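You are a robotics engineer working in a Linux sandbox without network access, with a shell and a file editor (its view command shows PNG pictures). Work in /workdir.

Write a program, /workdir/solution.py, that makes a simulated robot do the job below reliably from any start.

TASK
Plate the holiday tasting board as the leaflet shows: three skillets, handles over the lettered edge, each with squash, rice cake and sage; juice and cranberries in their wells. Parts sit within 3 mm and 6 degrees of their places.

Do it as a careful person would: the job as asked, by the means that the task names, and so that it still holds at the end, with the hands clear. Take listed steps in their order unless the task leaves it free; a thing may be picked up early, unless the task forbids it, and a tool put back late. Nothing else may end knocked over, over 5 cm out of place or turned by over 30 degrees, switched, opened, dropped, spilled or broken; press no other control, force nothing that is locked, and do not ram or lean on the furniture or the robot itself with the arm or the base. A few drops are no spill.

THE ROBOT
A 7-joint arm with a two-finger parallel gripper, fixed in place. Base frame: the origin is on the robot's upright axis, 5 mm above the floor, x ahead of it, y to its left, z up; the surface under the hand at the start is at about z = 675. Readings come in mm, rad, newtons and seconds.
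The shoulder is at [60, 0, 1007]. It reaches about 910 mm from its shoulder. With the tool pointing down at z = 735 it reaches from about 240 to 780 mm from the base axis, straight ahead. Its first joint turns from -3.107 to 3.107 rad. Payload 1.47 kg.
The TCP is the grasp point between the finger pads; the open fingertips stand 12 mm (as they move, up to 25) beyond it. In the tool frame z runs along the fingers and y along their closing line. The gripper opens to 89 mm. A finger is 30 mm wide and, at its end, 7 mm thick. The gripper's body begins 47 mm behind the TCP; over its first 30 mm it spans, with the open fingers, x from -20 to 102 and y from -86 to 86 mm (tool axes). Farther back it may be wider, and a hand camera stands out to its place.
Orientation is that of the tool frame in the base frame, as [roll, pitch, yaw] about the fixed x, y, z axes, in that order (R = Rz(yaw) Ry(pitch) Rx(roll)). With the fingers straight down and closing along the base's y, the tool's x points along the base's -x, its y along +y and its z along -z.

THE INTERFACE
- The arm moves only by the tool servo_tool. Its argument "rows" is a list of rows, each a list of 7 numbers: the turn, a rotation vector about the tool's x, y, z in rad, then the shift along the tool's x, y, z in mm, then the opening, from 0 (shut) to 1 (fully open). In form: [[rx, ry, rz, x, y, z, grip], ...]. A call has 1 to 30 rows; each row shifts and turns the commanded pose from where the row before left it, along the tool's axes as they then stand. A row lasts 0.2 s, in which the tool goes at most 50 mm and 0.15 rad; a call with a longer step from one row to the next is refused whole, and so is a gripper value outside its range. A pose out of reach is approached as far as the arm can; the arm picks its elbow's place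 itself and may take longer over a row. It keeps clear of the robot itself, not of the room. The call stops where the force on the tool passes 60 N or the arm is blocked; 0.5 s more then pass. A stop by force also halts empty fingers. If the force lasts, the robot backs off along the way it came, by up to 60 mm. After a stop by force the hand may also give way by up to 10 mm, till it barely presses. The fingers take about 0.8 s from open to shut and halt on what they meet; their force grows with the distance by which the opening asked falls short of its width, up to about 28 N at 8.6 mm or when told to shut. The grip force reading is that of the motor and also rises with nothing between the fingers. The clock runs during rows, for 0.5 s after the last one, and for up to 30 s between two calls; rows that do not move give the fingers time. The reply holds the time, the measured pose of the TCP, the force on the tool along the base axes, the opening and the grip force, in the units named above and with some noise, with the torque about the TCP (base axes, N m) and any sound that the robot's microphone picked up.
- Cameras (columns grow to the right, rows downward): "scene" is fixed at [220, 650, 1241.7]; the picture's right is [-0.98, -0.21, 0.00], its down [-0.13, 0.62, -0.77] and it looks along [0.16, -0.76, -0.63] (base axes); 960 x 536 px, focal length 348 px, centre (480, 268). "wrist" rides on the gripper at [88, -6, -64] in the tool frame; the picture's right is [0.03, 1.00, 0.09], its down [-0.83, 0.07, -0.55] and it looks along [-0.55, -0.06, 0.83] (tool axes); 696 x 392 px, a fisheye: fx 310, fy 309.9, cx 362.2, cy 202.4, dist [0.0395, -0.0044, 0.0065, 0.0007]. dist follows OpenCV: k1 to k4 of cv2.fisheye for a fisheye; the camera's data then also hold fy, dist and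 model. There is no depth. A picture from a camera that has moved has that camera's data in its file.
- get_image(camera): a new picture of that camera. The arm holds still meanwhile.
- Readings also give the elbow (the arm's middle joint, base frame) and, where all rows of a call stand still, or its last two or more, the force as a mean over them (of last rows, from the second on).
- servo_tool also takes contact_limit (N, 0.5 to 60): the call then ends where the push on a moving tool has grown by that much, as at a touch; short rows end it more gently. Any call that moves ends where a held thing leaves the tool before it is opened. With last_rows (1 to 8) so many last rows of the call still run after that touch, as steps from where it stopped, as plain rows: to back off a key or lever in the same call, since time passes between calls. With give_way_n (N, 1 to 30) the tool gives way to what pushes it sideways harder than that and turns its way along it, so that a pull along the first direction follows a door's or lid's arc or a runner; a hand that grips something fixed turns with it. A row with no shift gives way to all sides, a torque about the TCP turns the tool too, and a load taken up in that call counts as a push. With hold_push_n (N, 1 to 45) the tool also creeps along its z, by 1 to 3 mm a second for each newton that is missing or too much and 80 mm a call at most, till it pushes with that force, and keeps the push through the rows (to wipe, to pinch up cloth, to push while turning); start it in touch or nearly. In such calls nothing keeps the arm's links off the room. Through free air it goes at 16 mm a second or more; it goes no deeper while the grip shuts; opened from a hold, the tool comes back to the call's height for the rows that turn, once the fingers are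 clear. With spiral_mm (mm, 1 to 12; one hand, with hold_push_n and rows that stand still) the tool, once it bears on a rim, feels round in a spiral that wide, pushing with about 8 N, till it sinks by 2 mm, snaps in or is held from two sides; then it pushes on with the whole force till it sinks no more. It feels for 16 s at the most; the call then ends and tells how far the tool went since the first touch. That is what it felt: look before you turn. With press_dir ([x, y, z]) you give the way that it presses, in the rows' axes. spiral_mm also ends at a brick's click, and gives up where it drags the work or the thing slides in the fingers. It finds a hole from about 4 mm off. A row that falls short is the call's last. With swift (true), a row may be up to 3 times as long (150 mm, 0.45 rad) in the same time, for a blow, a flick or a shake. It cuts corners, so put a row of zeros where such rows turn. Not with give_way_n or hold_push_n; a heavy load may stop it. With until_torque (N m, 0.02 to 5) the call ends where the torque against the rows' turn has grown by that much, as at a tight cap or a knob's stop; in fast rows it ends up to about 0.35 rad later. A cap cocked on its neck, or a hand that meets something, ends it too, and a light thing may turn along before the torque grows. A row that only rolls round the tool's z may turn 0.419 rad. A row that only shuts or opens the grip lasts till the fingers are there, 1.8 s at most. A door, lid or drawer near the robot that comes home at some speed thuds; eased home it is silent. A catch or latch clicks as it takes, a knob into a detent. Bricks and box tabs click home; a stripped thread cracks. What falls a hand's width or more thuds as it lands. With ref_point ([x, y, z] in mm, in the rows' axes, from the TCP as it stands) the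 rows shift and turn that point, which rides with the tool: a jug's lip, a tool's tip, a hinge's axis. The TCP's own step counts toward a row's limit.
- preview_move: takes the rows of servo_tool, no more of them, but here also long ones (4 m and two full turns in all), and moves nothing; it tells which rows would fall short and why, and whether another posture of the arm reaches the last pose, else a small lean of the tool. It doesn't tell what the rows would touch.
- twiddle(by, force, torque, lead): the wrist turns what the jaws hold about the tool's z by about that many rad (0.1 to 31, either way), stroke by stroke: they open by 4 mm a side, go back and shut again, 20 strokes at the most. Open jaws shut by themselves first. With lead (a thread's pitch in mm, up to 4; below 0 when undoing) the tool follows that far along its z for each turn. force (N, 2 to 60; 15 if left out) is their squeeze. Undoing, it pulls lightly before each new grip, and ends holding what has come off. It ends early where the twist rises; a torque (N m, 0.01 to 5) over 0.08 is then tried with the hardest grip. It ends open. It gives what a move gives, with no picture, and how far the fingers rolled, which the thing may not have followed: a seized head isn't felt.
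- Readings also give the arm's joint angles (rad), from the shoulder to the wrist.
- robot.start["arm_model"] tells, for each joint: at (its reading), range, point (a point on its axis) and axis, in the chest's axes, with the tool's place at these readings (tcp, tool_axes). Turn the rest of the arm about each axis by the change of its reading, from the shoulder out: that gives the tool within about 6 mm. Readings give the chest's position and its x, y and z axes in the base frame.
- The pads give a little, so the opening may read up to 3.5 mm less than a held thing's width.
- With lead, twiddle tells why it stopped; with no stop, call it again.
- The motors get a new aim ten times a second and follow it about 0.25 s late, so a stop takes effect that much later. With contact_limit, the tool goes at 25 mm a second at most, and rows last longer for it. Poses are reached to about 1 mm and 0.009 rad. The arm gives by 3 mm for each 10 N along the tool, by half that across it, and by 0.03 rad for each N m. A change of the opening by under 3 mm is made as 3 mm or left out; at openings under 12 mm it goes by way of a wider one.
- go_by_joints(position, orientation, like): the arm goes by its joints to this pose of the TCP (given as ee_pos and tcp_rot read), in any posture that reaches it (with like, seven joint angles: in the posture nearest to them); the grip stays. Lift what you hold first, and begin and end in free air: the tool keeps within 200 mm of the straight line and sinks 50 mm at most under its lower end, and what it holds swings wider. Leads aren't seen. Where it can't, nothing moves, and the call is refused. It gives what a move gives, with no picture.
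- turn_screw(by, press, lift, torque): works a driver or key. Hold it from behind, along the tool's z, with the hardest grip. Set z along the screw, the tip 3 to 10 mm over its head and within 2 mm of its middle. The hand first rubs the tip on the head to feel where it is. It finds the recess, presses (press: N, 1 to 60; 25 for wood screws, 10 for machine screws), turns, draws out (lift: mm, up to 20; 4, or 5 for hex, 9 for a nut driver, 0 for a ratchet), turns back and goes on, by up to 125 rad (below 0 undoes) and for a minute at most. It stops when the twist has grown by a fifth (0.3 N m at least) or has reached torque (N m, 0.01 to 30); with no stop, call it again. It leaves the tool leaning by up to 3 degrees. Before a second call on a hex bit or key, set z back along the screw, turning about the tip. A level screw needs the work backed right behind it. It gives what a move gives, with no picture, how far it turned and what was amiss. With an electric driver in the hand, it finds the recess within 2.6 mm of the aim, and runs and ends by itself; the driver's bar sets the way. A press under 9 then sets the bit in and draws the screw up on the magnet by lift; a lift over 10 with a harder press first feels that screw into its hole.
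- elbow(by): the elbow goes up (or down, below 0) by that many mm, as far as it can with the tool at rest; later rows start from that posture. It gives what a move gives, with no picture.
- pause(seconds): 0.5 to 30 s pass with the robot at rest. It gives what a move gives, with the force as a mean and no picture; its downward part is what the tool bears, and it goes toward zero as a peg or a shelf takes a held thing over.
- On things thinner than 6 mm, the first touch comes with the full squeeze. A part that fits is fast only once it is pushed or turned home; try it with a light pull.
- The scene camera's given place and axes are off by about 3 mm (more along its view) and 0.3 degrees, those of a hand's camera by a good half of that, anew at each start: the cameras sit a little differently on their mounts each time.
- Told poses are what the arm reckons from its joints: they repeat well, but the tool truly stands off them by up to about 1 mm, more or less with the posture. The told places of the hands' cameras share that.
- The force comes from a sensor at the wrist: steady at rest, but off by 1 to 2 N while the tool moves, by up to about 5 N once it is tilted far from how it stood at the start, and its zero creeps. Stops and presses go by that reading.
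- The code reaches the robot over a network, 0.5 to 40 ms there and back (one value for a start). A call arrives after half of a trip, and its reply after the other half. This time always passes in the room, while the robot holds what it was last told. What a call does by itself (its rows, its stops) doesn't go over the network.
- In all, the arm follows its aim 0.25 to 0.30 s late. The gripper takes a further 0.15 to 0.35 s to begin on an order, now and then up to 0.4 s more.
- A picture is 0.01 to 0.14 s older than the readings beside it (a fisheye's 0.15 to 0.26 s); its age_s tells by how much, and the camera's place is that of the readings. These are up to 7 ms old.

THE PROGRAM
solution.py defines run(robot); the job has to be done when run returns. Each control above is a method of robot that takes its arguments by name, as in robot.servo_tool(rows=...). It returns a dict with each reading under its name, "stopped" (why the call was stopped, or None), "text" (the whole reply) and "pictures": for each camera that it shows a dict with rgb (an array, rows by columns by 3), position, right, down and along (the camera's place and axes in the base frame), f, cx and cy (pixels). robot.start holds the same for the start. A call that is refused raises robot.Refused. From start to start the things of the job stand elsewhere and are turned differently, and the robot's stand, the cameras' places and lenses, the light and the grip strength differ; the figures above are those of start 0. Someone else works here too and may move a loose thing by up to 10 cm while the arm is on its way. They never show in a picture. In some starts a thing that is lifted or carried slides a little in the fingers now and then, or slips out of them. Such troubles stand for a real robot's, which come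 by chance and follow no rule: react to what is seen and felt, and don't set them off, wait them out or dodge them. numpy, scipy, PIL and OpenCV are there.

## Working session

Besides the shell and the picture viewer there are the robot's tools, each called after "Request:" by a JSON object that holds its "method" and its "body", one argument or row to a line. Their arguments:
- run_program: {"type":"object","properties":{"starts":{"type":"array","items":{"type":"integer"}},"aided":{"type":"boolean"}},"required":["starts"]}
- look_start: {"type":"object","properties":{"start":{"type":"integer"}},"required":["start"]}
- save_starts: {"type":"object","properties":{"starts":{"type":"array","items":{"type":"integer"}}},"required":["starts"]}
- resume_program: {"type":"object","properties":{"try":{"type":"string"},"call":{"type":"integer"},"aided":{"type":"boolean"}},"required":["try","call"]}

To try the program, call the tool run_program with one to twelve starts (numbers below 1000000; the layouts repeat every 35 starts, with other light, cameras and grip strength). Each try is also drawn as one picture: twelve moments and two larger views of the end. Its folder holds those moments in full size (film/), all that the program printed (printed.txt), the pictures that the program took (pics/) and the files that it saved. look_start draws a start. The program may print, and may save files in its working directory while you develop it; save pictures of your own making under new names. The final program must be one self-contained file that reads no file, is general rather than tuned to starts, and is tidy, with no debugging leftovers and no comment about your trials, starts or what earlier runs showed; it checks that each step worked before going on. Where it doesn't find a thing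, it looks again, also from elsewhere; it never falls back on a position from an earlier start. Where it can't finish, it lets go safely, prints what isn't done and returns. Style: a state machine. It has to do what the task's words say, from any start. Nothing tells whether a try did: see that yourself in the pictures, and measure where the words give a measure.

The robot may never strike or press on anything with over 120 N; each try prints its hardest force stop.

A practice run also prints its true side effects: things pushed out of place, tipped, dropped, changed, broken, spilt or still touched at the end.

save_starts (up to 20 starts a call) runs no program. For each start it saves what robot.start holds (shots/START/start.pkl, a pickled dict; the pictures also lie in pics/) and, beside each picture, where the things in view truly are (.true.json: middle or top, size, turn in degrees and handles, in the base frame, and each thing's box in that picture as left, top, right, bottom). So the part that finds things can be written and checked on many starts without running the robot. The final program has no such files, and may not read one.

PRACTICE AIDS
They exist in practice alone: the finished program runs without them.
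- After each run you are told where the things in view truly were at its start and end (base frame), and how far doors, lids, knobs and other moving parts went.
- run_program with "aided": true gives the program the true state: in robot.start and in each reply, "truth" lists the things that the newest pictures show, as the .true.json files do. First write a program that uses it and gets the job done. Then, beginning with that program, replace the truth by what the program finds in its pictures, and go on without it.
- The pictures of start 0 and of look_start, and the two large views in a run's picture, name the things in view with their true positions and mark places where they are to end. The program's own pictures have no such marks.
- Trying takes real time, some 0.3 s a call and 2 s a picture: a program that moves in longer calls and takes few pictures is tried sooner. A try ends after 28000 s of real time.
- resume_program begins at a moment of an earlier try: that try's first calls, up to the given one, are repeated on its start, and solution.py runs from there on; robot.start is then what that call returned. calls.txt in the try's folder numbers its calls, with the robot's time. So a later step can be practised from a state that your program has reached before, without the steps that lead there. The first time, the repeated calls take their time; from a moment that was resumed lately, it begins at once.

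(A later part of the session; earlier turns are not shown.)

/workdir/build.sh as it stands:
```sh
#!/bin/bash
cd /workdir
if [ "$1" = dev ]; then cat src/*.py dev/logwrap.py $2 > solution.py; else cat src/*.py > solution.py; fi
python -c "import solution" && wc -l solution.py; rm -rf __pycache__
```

```bash
cd /workdir && cat src/c_vision.py
```

```text
# ------------------------------------------------------------------------------------ seeing
# A colour is (light, red, yellow): the logs of the brightness, of red / green and of green / blue.

CHANNEL_WEIGHTS = np.float32([1.0, 3.0, 1.5])
ANY_CHANGE, LIGHTER, LESS_BLUE = np.array([[0, 0, 0], [1, 0, 0], [-1, 1 / 3, 2 / 3]])
FAINT_EDGE, PLAIN_EDGE = 0.025, 0.12  # changes of colour in a mm
FIELD_OF_VIEW = np.radians(61)


class View:
    """One picture of the hand's camera; hidden lists the point sets that stand in its way."""

    def __init__(self, picture, mount, hidden):
        axes = np.column_stack([picture["right"], picture["down"], picture["along"]])
        self.told = Pose(picture["position"], Rotation.from_matrix(axes).as_matrix())
        self.pose = self.told @ mount
        self.focal = np.float32([picture["f"], picture["fy"]])
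        self.centre = np.float32([picture["cx"], picture["cy"]])
        self.lens = np.float32([*picture["dist"][::-1], 1.0])
        r, g, b = cv2.split(np.log(blur(picture["rgb"], 0.7) + 8))
        self.colour = cv2.merge([(r + g + b) / 3, r - g, g - b])
        self.clear = np.zeros_like(r)
        rim = np.sin(FIELD_OF_VIEW) * circle(48) + np.cos(FIELD_OF_VIEW) * UP
        for points, value in [(self.pose @ rim, 1.0)] + [(points, 0.0) for points in hidden]:
            cv2.fillConvexPoly(self.clear, cv2.convexHull(np.int32(self.project(points))), value)
        self.clear = cv2.erode(self.clear, np.ones((9, 9)))

    def project(self, points):
        ray = np.float32(points - self.pose.p) @ np.float32(self.pose.R)
        aside = np.hypot(ray[..., 0], ray[..., 1]) + 1e-6
        angle = np.minimum(np.arctan2(aside, ray[..., 2]), 1.3)
        stretch = angle * np.polyval(self.lens, angle ** 2) / aside
        return self.centre + self.focal * ray[..., :2] * stretch[..., None]

    def sample(self, points, *layers):
        """What the layers hold where a table of points shows in the picture."""
        pixels = self.project(points)
        return [cv2.remap(layer, pixels, None, cv2.INTER_LINEAR) for layer in layers]

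    def shows(self, points):
        return self.sample(points[None], self.clear)[0][0] > 0.99

    @cached_property
    def grain(self):
        detail = blur(self.colour[..., 0], 1.0) - blur(self.colour[..., 0], 4.0)
        return self.clear * detail / np.sqrt(blur(detail ** 2, 6.0) + 0.01 ** 2)


def blur(image, sigma):
    return cv2.GaussianBlur(np.float32(image), (0, 0), sigma)


def square(centre, half, step):
    line = np.arange(-half, half + step / 2, step)
    return centre + grid(line, line, [0]).reshape(len(line), len(line), 3)


@dataclass
class Outline:
    """Points on a thing's edges, with level normals that point outward."""
    points: np.ndarray
    normals: np.ndarray
    changes: np.ndarray  # how the colour changes on the way out

    def __add__(self, other):
        return Outline(np.vstack([self.points, other.points]), np.vstack([self.normals, other.normals]),
                       np.vstack([self.changes, other.changes]))

    def at(self, pose):
        return Outline(pose @ self.points, self.normals @ pose.R.T, self.changes)


def ring_outline(centre, radius, count=60, change=ANY_CHANGE):
    return Outline(centre + radius * circle(count), circle(count), np.tile(change, (count, 1)))


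def line_outline(corners, z, spacing):
    """Along corners that run anticlockwise round the thing."""
    corners = np.array(corners, float)
    run = np.r_[0, np.cumsum(norm(np.diff(corners, axis=0)))]
    stops = np.linspace(0, run[-1], round(run[-1] / spacing) + 1)
    points = np.column_stack([np.interp(stops, run, axis) for axis in corners.T] + [0 * stops + z])
    normals = np.cross(np.gradient(points, axis=0), UP)
    return Outline(points, normals / norm(normals)[:, None], np.zeros_like(points))


def tongue_outline(half_widths, yaw, z, spacing):
    """A leaf or handle that points along yaw, from its half-widths at some distances."""
    corners = [(d, -w) for d, w in half_widths] + list(half_widths[-2::-1])
    return line_outline(corners, z, spacing).at(upright([0, 0, 0], yaw))


def scaled(outlines, scale):
    whole = sum(outlines[1:], outlines[0])
    return Outline(whole.points * scale, whole.normals, whole.changes)


def board_outline(wide):
    outlines = [ring_outline([x, y, 0], r, round(2 * r), LIGHTER) for x, y, r in WELLS]
    x, y = BOARD_HALF
    for side in (1, -1):
        outlines.append(line_outline(side * np.array([(15 - x, -y), (x - 15, -y)]), 0, 5))
        outlines.append(line_outline(side * np.array([(x, 15 - y), (x, y - 15)]), 0, 5))
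    return scaled(outlines, wide)


def part_outline(kind, scale, eye=1e6 * UP, change=ANY_CHANGE):
    """The edges that a part shows to an eye at this place of the part's own frame."""
    if kind is SAGE:
        return scaled([tongue_outline(length * np.array(SAGE_LEAF), i * np.pi / 2, SAGE_LEAF_HEIGHT, 1.5)
                       for i, length in enumerate(2 * SAGE_LEAF_LENGTHS)], scale)
    if kind is FALLEN:
        side = [((z - kind.radius) * scale[2], r * scale[0]) for r, z in
                [(0, 0), *BOTTLE.profile, (0, BOTTLE.height)]]
        return tongue_outline(side, 0.0, BOTTLE.radius * scale[0], 2.5)
    radii, heights = np.array(kind.profile[-2:] if kind is BOTTLE else kind.profile).T
    eye, normals = eye / scale, circle(60)
    widest = ((radii - (normals @ eye)[:, None]) / (eye[2] - heights)).argmax(axis=1)
    points = radii[widest, None] * normals + heights[widest, None] * UP
    outlines = [Outline(points, normals, np.tile(change, (len(points), 1)))]
    if kind is SKILLET:
        outlines.append(tongue_outline(SKILLET_HANDLE, -np.pi / 2, 20.5, 2.0))
    if kind is POT:
        outlines.append(ring_outline(kind.height * UP, POT_WINDOW))
    return scaled(outlines, scale)


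class Patch:
    """A level square of the workplace, as the views together show it from above.

    Edges are kept as complex numbers with twice the angle of their normals, so that light-dark
    and dark-light count alike; a clear edge has a length near 1.
    """

    def __init__(self, views, centre, half, step):
        self.step = step
        self.points = square(centre, half, step)
        size = len(self.points)
        self.colour = np.zeros((size, size, 3), np.float32)
        self.edges = np.zeros((size, size), np.complex64)
        weights = np.full((size, size), 1e-9, np.float32)
        for view in views:
            reach = 1.6 * (view.pose.p[2] - centre[2])
            low, high = (np.clip(self.cell(view.pose.p + d), 0, size) for d in (-reach, reach))
            window = np.s_[low[1]:high[1], low[0]:high[0]]
            if min(high - low) < 5:
                continue
            colour, clear = view.sample(self.points[window], view.colour, view.clear)
            sight = view.pose.p - self.points[window]
            weight = cv2.erode(np.floor(clear + 0.01), np.ones((7, 7))) * np.float32(
                (sight[..., 2] / norm(sight)) ** 4 * (300 / norm(sight)) ** 2)
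            along_y, along_x = np.gradient(blur(colour, 0.8) * CHANNEL_WEIGHTS, axis=(0, 1))
            slopes = (along_x + 1j * along_y) ** 2
            self.edges[window] += weight * slopes.sum(axis=2) / (np.abs(slopes).sum(axis=2) + 0.05 ** 2)
            self.colour[window] += weight[..., None] * colour
            weights[window] += weight
        self.colour /= weights[..., None]
        self.edges /= weights
        self.seen = weights > 1e-3

    def cell(self, points):
        """Column and row."""
        return np.rint((points[..., :2] - self.points[0, 0, :2]) / self.step).astype(int)

    def lookup(self, layer, points):
        cells = np.clip(self.cell(points), 0, len(layer) - 1)
        return layer[cells[..., 1], cells[..., 0]]

    def response(self, outline):
        """For each cell: how well the edges follow the outline when it is centred there."""
        half = int(norm(outline.points[:, :2]).max() / self.step) + 3
        kernel = np.zeros((2 * half + 1, 2 * half + 1), np.complex64)
        column, row = np.rint(outline.points[:, :2] / self.step).astype(int).T + half
        np.add.at(kernel, (row, column), (outline.normals @ [1, 1j, 0]) ** 2 / len(row))
        return sum(cv2.filter2D(np.float32(part(self.edges)), -1, np.float32(part(kernel)),
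                                borderType=cv2.BORDER_CONSTANT) for part in (np.real, np.imag))

    def peaks(self, response, least, count):
        tops = (response > least) & (response == ndimage.maximum_filter(response, int(20 / self.step)))
        return self.points[tops][np.argsort(-response[tops])[:count]]

    def best_match(self, outline, centres, yaws):
        """The score and pose, out of these centres and yaws, at which the outline fits best."""
        best = (-1.0, None)
        for yaw in yaws:
            turned = outline.at(upright([0, 0, 0], yaw))
            edges = self.lookup(self.edges, centres[:, None] + turned.points)
            scores = (edges * (turned.normals @ [1, -1j, 0]) ** 2).real.mean(axis=1)
            if scores.max() > best[0]:
                best = (scores.max(), upright(centres[scores.argmax()], yaw))
        return best


def trace(view, outline, reach, faintest=FAINT_EDGE):
    """Looks across the outline for the true edge: which points have one, and the rays to them."""
    offsets = np.arange(-reach - 2, reach + 2.01, 0.125)
    lines = outline.points[:, None] + offsets[:, None] * outline.normals[:, None]
    colour, clear = view.sample(lines, view.colour, view.clear)
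    slopes = ndimage.gaussian_filter(colour, (0.8, 4, 0), order=(0, 1, 0)) / 0.125
    strength = np.where(outline.changes.any(axis=1, keepdims=True),
                        (slopes * outline.changes[:, None]).sum(axis=2), norm(slopes * CHANNEL_WEIGHTS))
    tops = (strength == ndimage.maximum_filter1d(strength, 5)) & (np.abs(offsets) <= reach)
    strength = tops * strength * (1 - 0.5 * (offsets / reach) ** 2)
    found = (clear.min(axis=1) > 0.99) & (strength.max(axis=1) > faintest)
    return found, view.pose.inverse() @ lines[found, strength.argmax(axis=1)[found]]


def misfit(camera, outline, found, rays):
    """How far outside the outline the traced rays pass."""
    points, rays = outline.points[found], rays @ camera.R.T
    hits = camera.p + rays * ((points - camera.p)[:, 2] / rays[:, 2])[:, None]
    return ((hits - points) * outline.normals[found]).sum(axis=1)


def fit_outline(view, outline, pose, *, reach=3.5, uneven=0.0, faintest=FAINT_EDGE, fewest=40,
                true_size=False, turn=partial(upright, 0 * UP)):
    """Shifts and turns the pose till the outline lies on the view's edges.

    Returns the pose, and the share of the outline's visible points, counted as fewest at least,
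    that then lie on an edge.
    """
    def moved(x):
        return pose @ Pose([x[0], x[1], 0]) @ turn(x[2] / 50)

    def misfits(x):
        return misfit(view.pose, outline.at(moved(x)), *traced) - (0 if true_size else x[3])

    x = np.zeros(4)
    for within in (reach, 2.0, 1.5):
        traced = trace(view, outline.at(moved(x)), max(within, 1.5 + uneven), faintest)
        x = least_squares(lambda x: np.r_[misfits(x), [0.1, 0.1, 0.1, 1.0] * x], x,
                          loss="cauchy", f_scale=within / 4 + 1.5 * uneven).x
    visible = view.shows(moved(x) @ outline.points).sum()
    return moved(x), (np.abs(misfits(x)) < 0.7 + 0.6 * uneven).sum() / max(visible, fewest)


def pair_sum(layers):
    """The sum of the products of each layer with each other one."""
    return (np.sum(layers, axis=0) ** 2 - np.square(layers).sum(axis=0)).sum()


def find_table(views):
    """The height of the table's top: there the views agree best on the wood's grain."""
    points = square(np.mean([view.pose.p for view in views], axis=0), 480, 8)

    def agreement(depth):
        return pair_sum([view.sample(points - depth * UP, view.grain) for view in views])

    return points[0, 0, 2] - max(np.arange(230, 600, 2.0), key=agreement)


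def find_board(views, near, half, wides):
    """The best match for the board's wells and edges: score, pose and width factor."""
    patch = Patch(views, near, half, 2.0)
    rims = [patch.response(ring_outline(0 * UP, wide * radius))
            for wide in wides[::3] for radius in (SKILLET_WELLS[0][2], SKILLET.radius)]
    centres = patch.peaks(np.max(rims, axis=0), -1.0, 14)
    matches = []
    for wide in wides:
        for x, y, _ in SKILLET_WELLS:
            from_well = Pose([-x * wide, -y * wide, 0])
            score, pose = patch.best_match(board_outline(wide).at(from_well), centres,
                                           np.radians(np.arange(0, 360, 1.5)))
            matches.append((score, pose @ from_well, wide))
    return max(matches, key=lambda match: match[0])


def bare_board_outline(view, world, centre, radius):
    """The board's edges round a point that stand out in this view and are not behind parts."""
    bare = np.ones_like(view.clear)
    for part in world.parts:
        if not part.held:
            for shape in part_shapes(world, part.kind):
                pixels = view.project(part.pose @ (shape * [1.2, 1.2, 1.05]))
                cv2.fillConvexPoly(bare, cv2.convexHull(np.int32(pixels)), 0.0)
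    outline = board_outline(world.wide)
    edges = outline.at(world.board)
    side_shows = ((view.pose.p - edges.points) * edges.normals).sum(axis=1) > 0
    kept = ((view.sample(edges.points[None], 1 - bare)[0][0] < 0.5)
            & (norm(edges.points - centre) < radius) & (outline.changes.any(axis=1) | ~side_shows))
    return Outline(outline.points[kept], outline.normals[kept], outline.changes[kept])


def board_shift(view, world, point, radius):
    """How far the board is seen off its pose at this point; None if it is seen not to be there."""
    outline = bare_board_outline(view, world, point, radius)
    if view.shows(world.board @ outline.points).sum() < 15:
        return 0 * UP
    frame = Pose(point, world.board.R)
    seen, share = fit_outline(view, outline.at(frame.inverse() @ world.board), frame,
                              reach=2.0, fewest=15, true_size=True)
    return seen.p - point if share > 0.45 and apart(seen, frame) < 3 else None


def find_moved_board(view, world):
    """The board's pose, if the view shows it within a hand's width of where it was."""
    patch = Patch([view], world.board.p, 360, 2.0)
    pose, outline = world.board, bare_board_outline(view, world, world.board.p, np.inf)
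    for half, step, turns in ((132, 3.0, np.arange(-60, 61, 1.5)), (4, 1.0, np.arange(-2, 2.1, 0.5))):
        score, pose = patch.best_match(outline, square(pose.p, half, step).reshape(-1, 3),
                                       pose.yaw + np.radians(turns))
    return fit_outline(view, outline, pose)[0] if score > 0.35 else None


def calibrate(views, board, wide, height_known):
    """Fits the board's pose and size, and how the camera sits on its mount, to the board's edges.

    Also returns the median misfit in the view that fits worst.
    """
    unit = board_outline(1.0)
    stiffness = np.r_[0, 0, 1e3 * height_known, 0, 0, np.full(6, 0.1), 1, 1]

    def unpack(x):
        return (upright(board.p + x[:3] * [1, 1, not height_known], board.yaw + x[3] / 150),
                wide + x[4] / 150, Pose(x[5:8], Rotation.from_rotvec(x[8:11] / 500).as_matrix()))

    def misfits(x):
        pose, size, mount = unpack(x)
        outline = scaled([unit], size).at(pose)
        growth = np.where(unit.changes.any(axis=1), x[11], x[12])
        return [misfit(view.told @ mount, outline, found, rays) - growth[found]
                for view, (found, rays) in zip(views, traces)]

    x = np.zeros(13)
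    for reach in (8.0, 5.0, 3.0, 2.0, 1.5):
        pose, size, _ = unpack(x)
        traces = [trace(view, scaled([unit], size).at(pose), reach) for view in views]
        x = least_squares(lambda x: np.concatenate(misfits(x) + [stiffness * x]), x,
                          loss="cauchy", f_scale=reach / 5).x
        for view in views:
            view.pose = view.told @ unpack(x)[2]
    return (*unpack(x), max(np.median(np.abs(np.r_[values, 9.0])) for values in misfits(x)))


def whiteness(colour):
    return colour @ np.float32([1, -3, -3])


def paper_edges(views, centre):
    """Lines beyond this point with wood before them and white behind: (score, pose, length)."""
    patch = Patch(views, centre + 5 * UP, 560, 4.0)
    white = np.where(patch.seen, whiteness(patch.colour), np.nan)
    points = square(0 * UP, 500, 4.0)[:, 140:235]
    matches = []
    for yaw in azimuth(centre) + np.radians(np.arange(-75, 76, 1.5)):
        turned = upright(centre, yaw) @ points
        values = patch.lookup(white, turned)
        steps = np.nan_to_num(np.tanh(np.maximum(values[:, 4:] - values[:, :-4], 0) / 0.5))
        for cells in range(86, 124, 3):
            kernel = np.r_[-np.ones(12), np.ones(cells), -np.ones(12)] / cells
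            scores = ndimage.correlate1d(steps, kernel, axis=0, mode="constant")
            best, rows = scores.max(axis=0), scores.argmax(axis=0)
            matches += [(best[column], upright(turned[rows[column], column + 2], yaw), 4.0 * cells)
                        for column in np.flatnonzero(best == ndimage.maximum_filter1d(best, 21))]
    return sorted(matches, key=lambda match: -match[0])


def find_leaflet(views, world):
    """Its pose and width: over its lower edge the views agree on what the sloping face shows."""
    face = grid(np.linspace(0.05, 0.7, 40), np.linspace(-0.47, 0.47, 90), [0]).reshape(90, 40, 3)
    face = face @ [[LEAFLET_DEPTH, 0, LEAFLET_HEIGHT], [0, 1, 0], [0, 0, 0]]

    def agreement(points):
        grain, clear = zip(*[view.sample(points, view.grain, view.clear) for view in views])
        return pair_sum(grain) / (pair_sum(clear) + 500)

    matches = []
    for score, pose, width in paper_edges(views, world.board.at_height(world.table).p):
        if len(matches) < 10 and all(abs((other.inverse() @ pose.p)[0]) > 25
                                     or abs(wrap(other.yaw - pose.yaw)) > 0.3 for _, other, _ in matches):
            score += max(agreement(pose @ (width * face - [nearer, 0, 0])) for nearer in (0, 3, 6, 9))
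            matches.append((score, pose, width))
    return max(matches, key=lambda match: match[0])[1:]


def looks_like(kind, patch, pose, scale):
    """Whether the colours at this pose, and round it, are those of such a part."""
    def colours(points):
        return patch.lookup(patch.colour, pose @ (scale[2 if kind is FALLEN else 0] * points))

    if kind is FALLEN:
        cap, juice = (np.median(colours([x, 0, 0] + 3 * circle(8)), axis=0) for x in (37, 12))
        return cap[1] < -0.1 and juice[1] > 0.15 and juice[2] > 0.35
    if kind is SAGE:
        inside = np.vstack([radius * circle(4) for radius in (10, 12, 14, 16)])
    elif kind is POT:
        inside = (POT_WINDOW + kind.radius) / 2 * circle(24)
    else:
        inside = np.vstack([share * kind.profile[-1][0] * circle(16) for share in (0.4, 0.6, 0.8)])
    colour = np.median(colours(inside), axis=0)
    _, red, yellow = colour
    contrast = colour - colours((kind.radius + 7) * circle(32))
    if kind is SKILLET:
        return abs(red) < 0.18 and yellow < 0.16 and np.percentile(contrast[:, 0], 35) < -0.2
    if kind is SQUASH:
        return red > 0.15 and yellow > 0.25 and np.median(contrast @ [0, 1, 1]) > 0.25
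    if kind is RICE:
        return 0.0 < red < 0.38 and 0.1 < yellow < 0.8 and np.median(norm(contrast * CHANNEL_WEIGHTS)) > 0.15
    if kind is SAGE:
        return -0.3 < red < 0.08 and yellow > 0.04 and np.median(contrast @ [0, -2, 1]) > 0.1
    if kind is POT:
        return red < 0.25 and yellow < 0.3 and np.median(whiteness(contrast)) > 0.2
    return red < -0.08 and yellow > 0.1 and np.median(contrast[:, 1]) < -0.2


def find_parts(views, kind, scale, foot, half, step, sure=np.inf):
    """Parts of this kind that stand near the point foot and as high: (score, pose), best first.

    An outline whose score is over sure counts whatever its colours, which glare can wash out.
    """
    outline = part_outline(kind, scale)
    face = outline.points[:, 2].mean()
    patch = Patch(views, foot + face * UP, half, step)
    if kind in (SAGE, FALLEN):
        shapes = [outline.at(upright(0 * UP, yaw)) for yaw in np.arange(0, kind.period, 0.15)]
    else:
        shapes = [ring_outline(0 * UP, kind.radius * scale[0]) if kind is SKILLET else outline]
    yaws = np.arange(0, kind.period or 0.01, np.radians(2))
    found = []
    for point in patch.peaks(np.max([patch.response(shape) for shape in shapes], axis=0), 0.4, 60):
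        score, pose = patch.best_match(outline, square(point, step, step).reshape(-1, 3), yaws)
        if span(pose.p) < FARTHEST and (score > sure or looks_like(kind, patch, pose, scale)):
            found.append((score, pose.at_height(foot[2])))
    return sorted(found, key=lambda match: -match[0])


def measure_part(view, kind, scale, pose, stacked=False, faintest=FAINT_EDGE):
    """The exact pose of a part that is roughly at this one, and how well its outline fits."""
    fits = []
    for turn in (0, np.pi / 2) if kind is SAGE else (0,):
        guess = pose @ upright(0 * UP, turn)
        outline = part_outline(kind, scale, guess.inverse() @ view.pose.p,
                               LESS_BLUE if stacked and kind is RICE else ANY_CHANGE)
        fits.append(fit_outline(view, outline, guess, uneven=1.0 * (kind in (SQUASH, RICE)),
                                faintest=faintest))
    return max(fits, key=lambda fit: fit[1])


def triangulate(views, kind, scale, pose):
    """The pose of a part whose height is only roughly known: where the views' sights of it cross."""
    face = part_outline(kind, scale).points[:, 2].mean() * UP
    pull, total = 1e-3 * np.eye(3), 1e-3 * (pose.p + face)
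    for view in views:
        if apart(view.pose, pose) < 1.3 * (view.pose.p - pose.p - face)[2]:
            seen, share = measure_part(view, kind, scale, pose)
            sight = seen.p + face - view.pose.p
            across = (np.eye(3) - np.outer(sight, sight) / (sight @ sight)) * (share > 0.55)
            pull, total = pull + across, total + across @ view.pose.p
    return Pose(np.linalg.solve(pull, total) - face, pose.R)


def measure_tall(views, board, wide):
    """The height factor of the things, from how far the bottles' caps stand over the board."""
    def bottles(tall):
        return tall, find_parts(views, BOTTLE, np.array([wide, wide, tall]),
                                board.p - BOARD_THICKNESS * tall * UP, 760, 2.0)[:3]

    tall, found = max((bottles(tall) for tall in np.arange(0.84, 1.2, 0.04)),
                      key=lambda option: sum(score for score, _ in option[1]) - abs(option[0] - 1) / 1e3)
    scale = np.array([wide, wide, tall])
    rises = [triangulate(views, BOTTLE, scale, triangulate(views, BOTTLE, scale, pose)).p[2] - pose.p[2]
             for _, pose in found]
    return tall + np.median(rises or [0.0]) / (BOTTLE.height - 6 - BOARD_THICKNESS)


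def find_stray(views, world, part, half):
    """The kind and pose in which a lost part is seen, on the table or on top of anything."""
    matches = []
    for kind in (BOTTLE, FALLEN) if part.kind in (BOTTLE, FALLEN) else (part.kind,):
        others = [other.pose for other in world.parts
                  if other is not part and (other.kind is kind or other.well is None)]
        seats = [world.place(k, 0).p[2] for k in (STACK[1:] if kind.food else [kind]) if k.wells]
        for height in [world.table + 1.5, world.board.p[2]] + seats:
            for score, pose in find_parts(views, kind, world.scale, part.pose.at_height(height).p, half, 2.0):
                support = world.support(kind, pose.p)
                score -= 0.3 * (abs(support - height) > 5) + apart(pose, part.pose) / 4000
                if score > 0.5 and all(apart(pose, other) > 25 for other in others):
                    matches.append((score, kind, pose.at_height(support)))
    return max(matches, key=lambda match: match[0])[1:] if matches else None


def swung(skillet_tool, angle):
    """How a skillet moves, in its own frame, when it swings down by this angle in the fingers."""
    pads = skillet_tool @ [-10, 0, tip_length(18) - 6]
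    axis = np.cross(pads, UP)
    return Pose(pads, Rotation.from_rotvec(angle * axis / norm(axis)).as_matrix()) @ Pose(-pads)


def measure_held_skillet(view, scale, hand, tool):
    """The tool's true pose in the frame of a skillet that may have slid or sagged; None if unseen."""
    pose = hand @ tool.inverse()
    outline = part_outline(SKILLET, scale, pose.inverse() @ view.pose.p)
    fits = [fit_outline(view, outline, pose @ swung(tool, angle), faintest=PLAIN_EDGE,
                        true_size=True, turn=partial(swung, tool))
            for angle in np.radians([0, 4, 8, 12, 16])]
    pose, share = max(fits, key=lambda fit: fit[1])
    return pose.inverse() @ hand if share > 0.45 else None
```

```bash
cd /workdir && cat dev/logwrap.py dev/rep.py dev/ed.py; ./build.sh dev
```

```text
# ---- dev logging
import pickle, traceback, time
np.set_printoptions(precision=1,suppress=True,linewidth=200)
NAMES={SKILLET:'skillet',SQUASH:'squash',RICE:'rice',SAGE:'sage',BOTTLE:'bottle',POT:'pot',FALLEN:'bottle'}
SHOTS=[]; LOG=[]
def log(*a): LOG.append(' '.join(('%.2f'%x if isinstance(x,(float,np.floating)) else str(x)) for x in a))
def spy(name,show):
    f=globals()[name]
    def g(*a,**k):
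        r=f(*a,**k); log('   ',name,*show(r,*a)); return r
    globals()[name]=g
spy('find_table',lambda r,*a:[r]); spy('find_board',lambda r,*a:[r[0],r[1].p,np.degrees(r[1].yaw),r[2]*320])
spy('calibrate',lambda r,*a:[len(a[0]),r[0].p,np.degrees(r[0].yaw),r[1]*320,r[2].p,Rotation.from_matrix(r[2].R).as_rotvec()*1e3,r[3]])
spy('measure_tall',lambda r,*a:[r and r*86]); spy('find_leaflet',lambda r,*a:[r[0].p,np.degrees(r[0].yaw),r[1]])
spy('find_stray',lambda r,*a:[r and (r[0].name,r[1].p,round(np.degrees(r[1].yaw)))]); spy('measure_held_skillet',lambda r,*a:[r and np.degrees((a[3]@r.inverse()).tilt),r and (a[3]@r.inverse()).p]); spy('find_moved_board',lambda r,*a:[r and r.p,r and np.degrees(r.yaw)])
_fo=fit_outline
def fit_outline(*a,**k):
    global LASTFIT; LASTFIT=_fo(*a,**k); return LASTFIT
spy('board_shift',lambda r,*a:[r,LASTFIT[1]])
_mp=measure_part
def measure_part(v,k,s,p,*a,**kw):
    r=_mp(v,k,s,p,*a,**kw)
    if SHOTS and SHOTS[-1]['tag']=='grasp': log('    there',r[1],r[0].p-p.p)
    return r
class Counted:
    def __init__(s,robot): s.r=robot; s.n=0; s.start=robot.start; s.Refused=robot.Refused; s.truth=robot.start.get('truth'); s.last=None
    def __getattr__(s,name):
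        f=getattr(s.r,name)
        def g(**k):
            s.n+=1; o=f(**k); s.last=o
            if o.get('truth'): s.truth=o['truth']
            if name=='go_by_joints': log('    go_by_joints',np.array(o['joint angles']))
            if name=='preview_move' and 'row' in str(o.get('would fall short','')): log('    preview',o['text'][:200].replace('\n',' '))
            if o.get('stopped'): log('    stop',s.n,o['stopped'][:70],np.array(o['ee_pos']),np.array(o['ft_force']))
            return o
        return g
class DevJob(Job):
    def true(s,kind,pose):
        L=[t for t in s.robot.truth or [] if NAMES[kind] in t['name']]
        if not L: return ['-']
        def tp(t):
            P=upright([*t['centre'][:2],t['foot_top_z'][0]+(0.8 if kind is SAGE else 0)],np.radians(t['yaw']))
            return P@Pose([0,21.8*s.world.wide,0]) if kind is SKILLET else P
        t=min(L,key=lambda t:norm(tp(t).p-pose.p)); q=tp(t)
        return [q.p-pose.p,round(np.degrees(wrap(q.yaw-pose.yaw,kind.period))) if kind.period else '','tilt',t['tilt']]
    def picture(s,**k):
        v=Job.picture(s,**k); w=s.world; P=lambda q:None if q is None else (q.p,q.R)
        SHOTS.append(dict(tag=s.tag,call=s.robot.n,pic=s.robot.last['pictures']['wrist'],truth=s.robot.truth,p=s.arm.pose.p,R=s.arm.pose.R,opening=s.arm.opening,kind=s.part and s.part.kind.name,
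            part=s.part and w.parts.index(s.part),mount=P(s.mount),hold=s.holding and P(s.plan.hold.tool),
            world=dict(table=w.table,board=P(w.board),leaflet=P(w.leaflet),leaflet_width=w.leaflet_width,wide=w.wide,tall=w.tall,parts=[(q.kind.name,P(q.pose),q.well,q.placed,q.held) for q in w.parts])))
        return v
def wrap_state(name):
    def g(s):
        s.tag=name; log(name.upper(),'call',s.robot.n,'shot',len(SHOTS),s.part.kind.name if s.part and name!='choose' else '')
        try: r=getattr(Job,name)(s)
        except Exception as e: log('  !!',repr(e)[:200]); raise
        p=s.part; a=s.arm
        if name=='take_stock':
            for q in s.world.parts: log('   ',q.kind.name,q.pose.p,*s.true(q.kind,q.pose))
        if name=='look' and r is State.GRASP: log('    seen',p.pose.p,'true',*s.true(p.kind,p.pose),'r',round(span(s.plan.pick.p)),'cost',s.plan.cost,tool_angles(s.plan.pick),tool_angles(s.plan.put),s.plan.well)
        if name=='grasp': log('    width',s.plan.hold.width,a.opening,'ask',a.asked_opening,'N',a.squeeze)
        if name=='carry': log('    inhand',*s.true(p.kind,a.pose@s.plan.hold.tool.inverse()),a.opening,a.squeeze)
        if name=='check' and p.well is not None: e=s.world.error(p); log('    RESULT',p.kind.name,p.placed,e[0],np.degrees(e[1]),p.pose.p-s.world.place(p.kind,p.well).p,'true',*s.true(p.kind,s.world.place(p.kind,p.well)))
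        if name=='inspect':
            for q in s.world.parts:
                if q.well is not None: e=s.world.error(q); log('    FINAL',q.kind.name,q.placed,e[0],np.degrees(e[1]),'true',*s.true(q.kind,s.world.place(q.kind,q.well)))
        return r
    setattr(DevJob,name,g)
for st in State:
    if st is not State.DONE: wrap_state(st.name.lower())
def _lower(s,put):
    h=Job.lower(s,put); log('    lower',s.arm.pose.p-put.p,s.arm.squeeze); return h
DevJob.lower=_lower
_so=Arm.set_opening
def _so2(s,o):
    _so(s,o)
    if s.squeeze>0.3: log('    grip',o,s.opening,s.squeeze)
Arm.set_opening=_so2
def run(robot):
    t=time.process_time(); job=DevJob(Counted(robot))
    try: job.run()
    except Exception: print(traceback.format_exc()[-900:])
    finally:
        log('cpu',time.process_time()-t); open('log.txt','w').write('\n'.join(LOG)+'\n'); pickle.dump(SHOTS,open('shots.pkl','wb'))
"""rep.py run... : true final errors (from the truth logged in an aided dev run) and a digest of the log"""
from lib import *
import re,os
for pat in sys.argv[1:]:
  for d in sorted(glob.glob(f'/workdir/runs/{pat}*')):
    run=os.path.basename(d); S=load(run); L=open(d+'/log.txt').read().split('\n')
    T=S[-1]['truth']; out=[]
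    if T:
        b=[t for t in T if 'board' in t['name']][0]; W,_=state(S[-1]); wide=b['size'][0]/320
        B=upright([*b['centre'][:2],0],W.board.yaw); out.append('board %s'%(B.p-W.board.p)[:2].round(1)); P={}
        for k in KINDS:
            ps=[truepose(k,t,wide) for t in T if NAMES[k] in t['name']]; e=[]
            for w,(x,y,_) in enumerate(k.wells):
                if not ps: continue
                g=B@Pose([x*wide,y*wide,0]); q=P[k,w]=min(ps,key=lambda q:apart(q,g))
                e.append('%.1f'%apart(q,g)+('/%.1f'%apart(q,P[STACK[STACK.index(k)-1],w]) if k.food else '')+(' %d°'%abs(np.degrees(wrap(q.yaw-g.yaw,k.period))) if k.period and abs(wrap(q.yaw-g.yaw,k.period))>0.035 else ''))
            if e: out.append(k.name[:4]+' '+' '.join(e))
    print(run,' | '.join(out))
    kind='';mx={};redo=[];low=0
    for l in L:
        w=l.split()
        if l.startswith('GRASP'): kind=w[5]
        if w[:1]==['grip'] and kind not in('skillet','juice'): mx[kind]=max(mx.get(kind,0),float(w[3]))
        if w[:1] in(['RESULT'],['FINAL']) and 'False' in l: redo.append(w[0][0]+':'+w[1]+' '+w[w.index('False')+1])
    print('   maxN',mx,'redo',redo,'lowers',sum(l.startswith('    lower') for l in L),'grasps',sum(l.startswith('GRASP') for l in L),'boardFalse',sum('board_shift None' in l for l in L),'sag',max([float(l.split()[1]) for l in L if 'measure_held' in l and 'None' not in l] or [0]),L[-2])
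def edit(p,*pairs):
    p='/workdir/'+p; s=open(p).read()
    for a,b in pairs:
        if isinstance(a,tuple):
            i=s.index(a[0]); j=len(s) if a[1] is None else s.index(a[1],i); s=s[:i]+b+s[j:]
        else:
            assert s.count(a)==1,(p,a,s.count(a)); s=s.replace(a,b)
    open(p,'w').write(s)
1902 solution.py
```

Request:
{"method": "run_program", "body": {
  "starts": [13,18,4,17,9],
  "aided": true
}}

```text
start 13: the program ran to its end; ended at 751 s after 528 calls; force stops 0; side effects: none; picture: runs/023_start13/film.png
truly, at the start (base frame, mm): tasting board middle [439.0, -169.0, 765.0], turned -113.0 degrees; mini skillet middle [282.0, -407.0, 765.0], turned 110.0 degrees; small juice bottle middle [371.0, -728.0, 802.0], turned -15.0 degrees; squash slice middle [509.0, 150.0, 766.0], turned -175.0 degrees; rice cake middle [508.0, 249.0, 769.0], turned 0.0 degrees; sage tip middle [527.0, 313.0, 768.0], turned -62.0 degrees; mini skillet middle [405.0, -449.0, 765.0], turned -12.0 degrees; small juice bottle middle [298.0, -589.0, 802.0], turned 37.0 degrees; squash slice middle [588.0, 144.0, 766.0], turned 147.0 degrees; rice cake middle [581.0, 205.0, 769.0], turned 147.0 degrees; sage tip middle [622.0, 293.0, 768.0], turned -54.0 degrees; mini skillet middle [564.0, -462.0, 765.0], turned -23.0 degrees; small juice bottle middle [502.0, -578.0, 802.0], turned 79.0 degrees; squash slice middle [653.0, 117.0, 766.0], turned 26.0 degrees; rice cake middle [674.0, 187.0, 769.0], turned -48.0 degrees; sage tip middle [717.0, 272.0, 768.0], turned -46.0 degrees
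truly, at the end (base frame, mm): tasting board middle [439.0, -169.0, 765.0], turned -113.0 degrees; mini skillet middle [342.0, -256.0, 781.0], turned -112.0 degrees; small juice bottle middle [550.0, -65.0, 817.0], turned -4.0 degrees; squash slice middle [455.0, -49.0, 782.0], turned 179.0 degrees; rice cake middle [454.0, -49.0, 803.0], turned -7.0 degrees; sage tip middle [454.0, -50.0, 825.0], turned -113.0 degrees; mini skillet middle [387.0, -148.0, 781.0], turned -113.0 degrees; small juice bottle middle [525.0, -130.0, 817.0], turned 44.0 degrees; squash slice middle [411.0, -157.0, 782.0], turned 154.0 degrees; rice cake middle [410.0, -157.0, 803.0], turned 140.0 degrees; sage tip middle [410.0, -158.0, 825.0], turned -112.0 degrees; mini skillet middle [432.0, -40.0, 781.0], turned -112.0 degrees; small juice bottle middle [498.0, -193.0, 817.0], turned 87.0 degrees; squash slice middle [366.0, -264.0, 782.0], turned 19.0 degrees; rice cake middle [365.0, -264.0, 803.0], turned -56.0 degrees; sage tip middle [365.0, -264.0, 825.0], turned -113.0 degrees
GRASP: the skillet does not stay level when held by its handle
CARRY: the juice bottle did not get there: stopped in row 7: the held thing left the tool; the commanded pose is now the measured one
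SEARCH: the juice bottle is not where it was
GRASP: the juice bottle was not lifted: stopped in row 5: the held thing left the tool; the commanded pose is now the measured one
SEARCH: the juice bottle is not where it was
The board is plated.

start 18: the program ran to its end; ended at 1427 s after 1027 calls; force stops 0; side effects: none; picture: runs/023_start18/film.png
truly, at the start (base frame, mm): tasting board middle [537.0, 112.0, 712.0], turned -2.0 degrees; mini skillet middle [386.0, -149.0, 712.0], turned 8.0 degrees; small juice bottle middle [471.0, -301.0, 744.0], turned 105.0 degrees; squash slice middle [395.0, 305.0, 713.0], turned 132.0 degrees; rice cake middle [384.0, 359.0, 715.0], turned 117.0 degrees; sage tip middle [385.0, 451.0, 715.0], turned -37.0 degrees; mini skillet middle [535.0, -134.0, 712.0], turned 30.0 degrees; small juice bottle middle [586.0, -304.0, 744.0], turned -87.0 degrees; squash slice middle [490.0, 335.0, 713.0], turned 0.0 degrees; rice cake middle [468.0, 400.0, 715.0], turned 103.0 degrees; sage tip middle [461.0, 469.0, 715.0], turned -29.0 degrees; mini skillet middle [672.0, -86.0, 712.0], turned -6.0 degrees; small juice bottle middle [435.0, -223.0, 744.0], turned -151.0 degrees; squash slice middle [560.0, 350.0, 713.0], turned -120.0 degrees; rice cake middle [549.0, 411.0, 715.0], turned 35.0 degrees; sage tip middle [538.0, 488.0, 715.0], turned -21.0 degrees
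truly, at the end (base frame, mm): tasting board middle [536.0, 115.0, 712.0], turned -2.0 degrees; mini skillet middle [634.0, 62.0, 726.0], turned -2.0 degrees; small juice bottle middle [479.0, 171.0, 757.0], turned 99.0 degrees; squash slice middle [436.0, 92.0, 727.0], turned 81.0 degrees; rice cake middle [436.0, 90.0, 745.0], turned 125.0 degrees; sage tip middle [437.0, 92.0, 764.0], turned -1.0 degrees; mini skillet middle [534.0, 65.0, 726.0], turned -2.0 degrees; small juice bottle middle [418.0, 173.0, 757.0], turned -89.0 degrees; squash slice middle [535.0, 86.0, 727.0], turned 13.0 degrees; rice cake middle [536.0, 86.0, 745.0], turned 97.0 degrees; sage tip middle [535.0, 89.0, 764.0], turned -2.0 degrees; mini skillet middle [436.0, 70.0, 726.0], turned -2.0 degrees; small juice bottle middle [538.0, 170.0, 757.0], turned -153.0 degrees; squash slice middle [635.0, 83.0, 727.0], turned -122.0 degrees; rice cake middle [634.0, 85.0, 745.0], turned 34.0 degrees; sage tip middle [635.0, 85.0, 764.0], turned -2.0 degrees
GRASP: the skillet does not stay level when held by its handle
GRASP: the fingers met something on their way to the skillet
GRASP: the fingers met something on their way to the skillet
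GRASP: the fingers met something on their way to the skillet
GRASP: the fingers met something on their way to the skillet
CARRY: the skillet did not get there: stopped in row 14: the held thing left the tool; the commanded pose is now the measured one
SEARCH: the skillet is not where it was
GRASP: the skillet is not under the fingers
GRASP: the fingers met something on their way to the skillet
SEARCH: the skillet is not where it was
GRASP: the fingers met something on their way to the skillet
CARRY: the board is not where it was
GRASP: the fingers met something on their way to the skillet
GRASP: the fingers met something on their way to the skillet
CARRY: the squash did not get there: None
SEARCH: the squash is not where it was
CARRY: the squash did not get there: None
SEARCH: the squash is not where it was
The board is plated.

start 4: the program ran to its end; ended at 750 s after 549 calls; force stops 0; side effects: none; picture: runs/023_start4/film.png
truly, at the start (base frame, mm): tasting board middle [514.0, 73.0, 744.0], turned -81.0 degrees; mini skillet middle [403.0, -259.0, 744.0], turned -140.0 degrees; small juice bottle middle [549.0, -331.0, 775.0], turned 49.0 degrees; squash slice middle [384.0, 339.0, 745.0], turned 152.0 degrees; rice cake middle [378.0, 419.0, 747.0], turned 11.0 degrees; sage tip middle [371.0, 482.0, 746.0], turned -53.0 degrees; mini skillet middle [542.0, -165.0, 744.0], turned -2.0 degrees; small juice bottle middle [506.0, -411.0, 775.0], turned -86.0 degrees; squash slice middle [457.0, 346.0, 745.0], turned 75.0 degrees; rice cake middle [456.0, 423.0, 747.0], turned -6.0 degrees; sage tip middle [455.0, 477.0, 746.0], turned -45.0 degrees; mini skillet middle [665.0, -195.0, 744.0], turned 152.0 degrees; small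 juice bottle middle [827.0, -190.0, 775.0], turned -93.0 degrees; squash slice middle [537.0, 321.0, 745.0], turned 119.0 degrees; rice cake middle [527.0, 408.0, 747.0], turned 177.0 degrees; sage tip middle [540.0, 472.0, 746.0], turned -37.0 degrees
truly, at the end (base frame, mm): tasting board middle [513.0, 73.0, 744.0], turned -81.0 degrees; mini skillet middle [465.0, 64.0, 757.0], turned -79.0 degrees; small juice bottle middle [559.0, 141.0, 788.0], turned 58.0 degrees; squash slice middle [470.0, 169.0, 758.0], turned 147.0 degrees; rice cake middle [471.0, 169.0, 775.0], turned 5.0 degrees; sage tip middle [471.0, 169.0, 794.0], turned -81.0 degrees; mini skillet middle [481.0, -34.0, 757.0], turned -83.0 degrees; small juice bottle middle [567.0, 82.0, 788.0], turned -77.0 degrees; squash slice middle [487.0, 69.0, 758.0], turned 70.0 degrees; rice cake middle [487.0, 68.0, 775.0], turned -12.0 degrees; sage tip middle [487.0, 69.0, 794.0], turned -81.0 degrees; mini skillet middle [448.0, 165.0, 757.0], turned -81.0 degrees; small juice bottle middle [549.0, 201.0, 788.0], turned -83.0 degrees; squash slice middle [503.0, -30.0, 758.0], turned 113.0 degrees; rice cake middle [503.0, -30.0, 775.0], turned 171.0 degrees; sage tip middle [503.0, -31.0, 794.0], turned -81.0 degrees
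GRASP: the skillet does not stay level when held by its handle
GRASP: the skillet is not under the fingers
CARRY: the juice bottle did not get there: stopped in row 11: the held thing left the tool; the commanded pose is now the measured one
SEARCH: the juice bottle is not where it was
The board is plated.

start 17: the program ran to its end; ended at 736 s after 522 calls; force stops 0; side effects: none; picture: runs/023_start17/film.png
truly, at the start (base frame, mm): tasting board middle [516.0, 178.0, 702.0], turned -74.0 degrees; mini skillet middle [351.0, 63.0, 702.0], turned 30.0 degrees; small juice bottle middle [426.0, -231.0, 731.0], turned 108.0 degrees; squash slice middle [367.0, 434.0, 703.0], turned 148.0 degrees; rice cake middle [343.0, 517.0, 705.0], turned -16.0 degrees; sage tip middle [348.0, 602.0, 704.0], turned -45.0 degrees; mini skillet middle [435.0, -97.0, 702.0], turned -6.0 degrees; small juice bottle middle [555.0, -283.0, 731.0], turned -5.0 degrees; squash slice middle [418.0, 469.0, 703.0], turned -81.0 degrees; rice cake middle [421.0, 554.0, 705.0], turned 102.0 degrees; sage tip middle [423.0, 608.0, 704.0], turned -37.0 degrees; mini skillet middle [625.0, -62.0, 702.0], turned -90.0 degrees; small juice bottle middle [800.0, -135.0, 731.0], turned -125.0 degrees; squash slice middle [502.0, 472.0, 703.0], turned 25.0 degrees; rice cake middle [489.0, 529.0, 705.0], turned 171.0 degrees; sage tip middle [497.0, 616.0, 704.0], turned -29.0 degrees
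truly, at the end (base frame, mm): tasting board middle [516.0, 177.0, 702.0], turned -74.0 degrees; mini skillet middle [444.0, 259.0, 715.0], turned -74.0 degrees; small juice bottle middle [567.0, 192.0, 744.0], turned 109.0 degrees; squash slice middle [464.0, 265.0, 716.0], turned 148.0 degrees; rice cake middle [463.0, 264.0, 732.0], turned -16.0 degrees; sage tip middle [464.0, 264.0, 750.0], turned -74.0 degrees; mini skillet middle [497.0, 70.0, 715.0], turned -75.0 degrees; small juice bottle middle [551.0, 249.0, 744.0], turned -4.0 degrees; squash slice middle [491.0, 171.0, 716.0], turned -80.0 degrees; rice cake middle [491.0, 171.0, 732.0], turned 104.0 degrees; sage tip middle [491.0, 171.0, 750.0], turned -74.0 degrees; mini skillet middle [471.0, 164.0, 715.0], turned -73.0 degrees; small juice bottle middle [535.0, 305.0, 744.0], turned -123.0 degrees; squash slice middle [517.0, 76.0, 716.0], turned -48.0 degrees; rice cake middle [517.0, 77.0, 732.0], turned 172.0 degrees; sage tip middle [517.0, 77.0, 750.0], turned -75.0 degrees
GRASP: the skillet is not under the fingers
GRASP: the skillet does not stay level when held by its handle
GRASP: the skillet is not under the fingers
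GRASP: the skillet is not under the fingers
The board is plated.

start 9: the program ran to its end; ended at 643 s after 489 calls; force stops 0; side effects: none; picture: runs/023_start9/film.png
truly, at the start (base frame, mm): tasting board middle [528.0, 102.0, 741.0], turned -78.0 degrees; mini skillet middle [361.0, 72.0, 741.0], turned -8.0 degrees; small juice bottle middle [380.0, -222.0, 770.0], turned -108.0 degrees; squash slice middle [464.0, 348.0, 742.0], turned -45.0 degrees; rice cake middle [416.0, 427.0, 744.0], turned 131.0 degrees; sage tip middle [433.0, 501.0, 744.0], turned -44.0 degrees; mini skillet middle [475.0, -151.0, 741.0], turned -17.0 degrees; small juice bottle middle [683.0, -282.0, 770.0], turned 20.0 degrees; squash slice middle [535.0, 339.0, 742.0], turned -159.0 degrees; rice cake middle [544.0, 436.0, 744.0], turned -135.0 degrees; sage tip middle [519.0, 509.0, 744.0], turned -36.0 degrees; mini skillet middle [573.0, -193.0, 741.0], turned -12.0 degrees; small juice bottle middle [356.0, -124.0, 770.0], turned -120.0 degrees; squash slice middle [610.0, 387.0, 742.0], turned -29.0 degrees; rice cake middle [602.0, 468.0, 744.0], turned 106.0 degrees; sage tip middle [604.0, 518.0, 744.0], turned -28.0 degrees
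truly, at the end (base frame, mm): tasting board middle [528.0, 102.0, 741.0], turned -79.0 degrees; mini skillet middle [461.0, 190.0, 754.0], turned -78.0 degrees; small juice bottle middle [571.0, 171.0, 783.0], turned -97.0 degrees; squash slice middle [482.0, 194.0, 755.0], turned -49.0 degrees; rice cake middle [523.0, -1.0, 771.0], turned 127.0 degrees; sage tip middle [482.0, 193.0, 789.0], turned -79.0 degrees; mini skillet middle [480.0, 92.0, 754.0], turned -79.0 degrees; small juice bottle middle [558.0, 230.0, 783.0], turned 31.0 degrees; squash slice middle [501.0, 97.0, 755.0], turned -163.0 degrees; rice cake middle [482.0, 194.0, 771.0], turned -138.0 degrees; sage tip middle [502.0, 95.0, 789.0], turned -78.0 degrees; mini skillet middle [501.0, -5.0, 754.0], turned -79.0 degrees; small juice bottle middle [582.0, 113.0, 783.0], turned -109.0 degrees; squash slice middle [523.0, -1.0, 755.0], turned -33.0 degrees; rice cake middle [502.0, 95.0, 771.0], turned 103.0 degrees; sage tip middle [522.0, -2.0, 789.0], turned -79.0 degrees
GRASP: the rice cake was not lifted: stopped in row 5: the held thing left the tool; the commanded pose is now the measured one
SEARCH: the rice cake is not where it was
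The board is plated.
```

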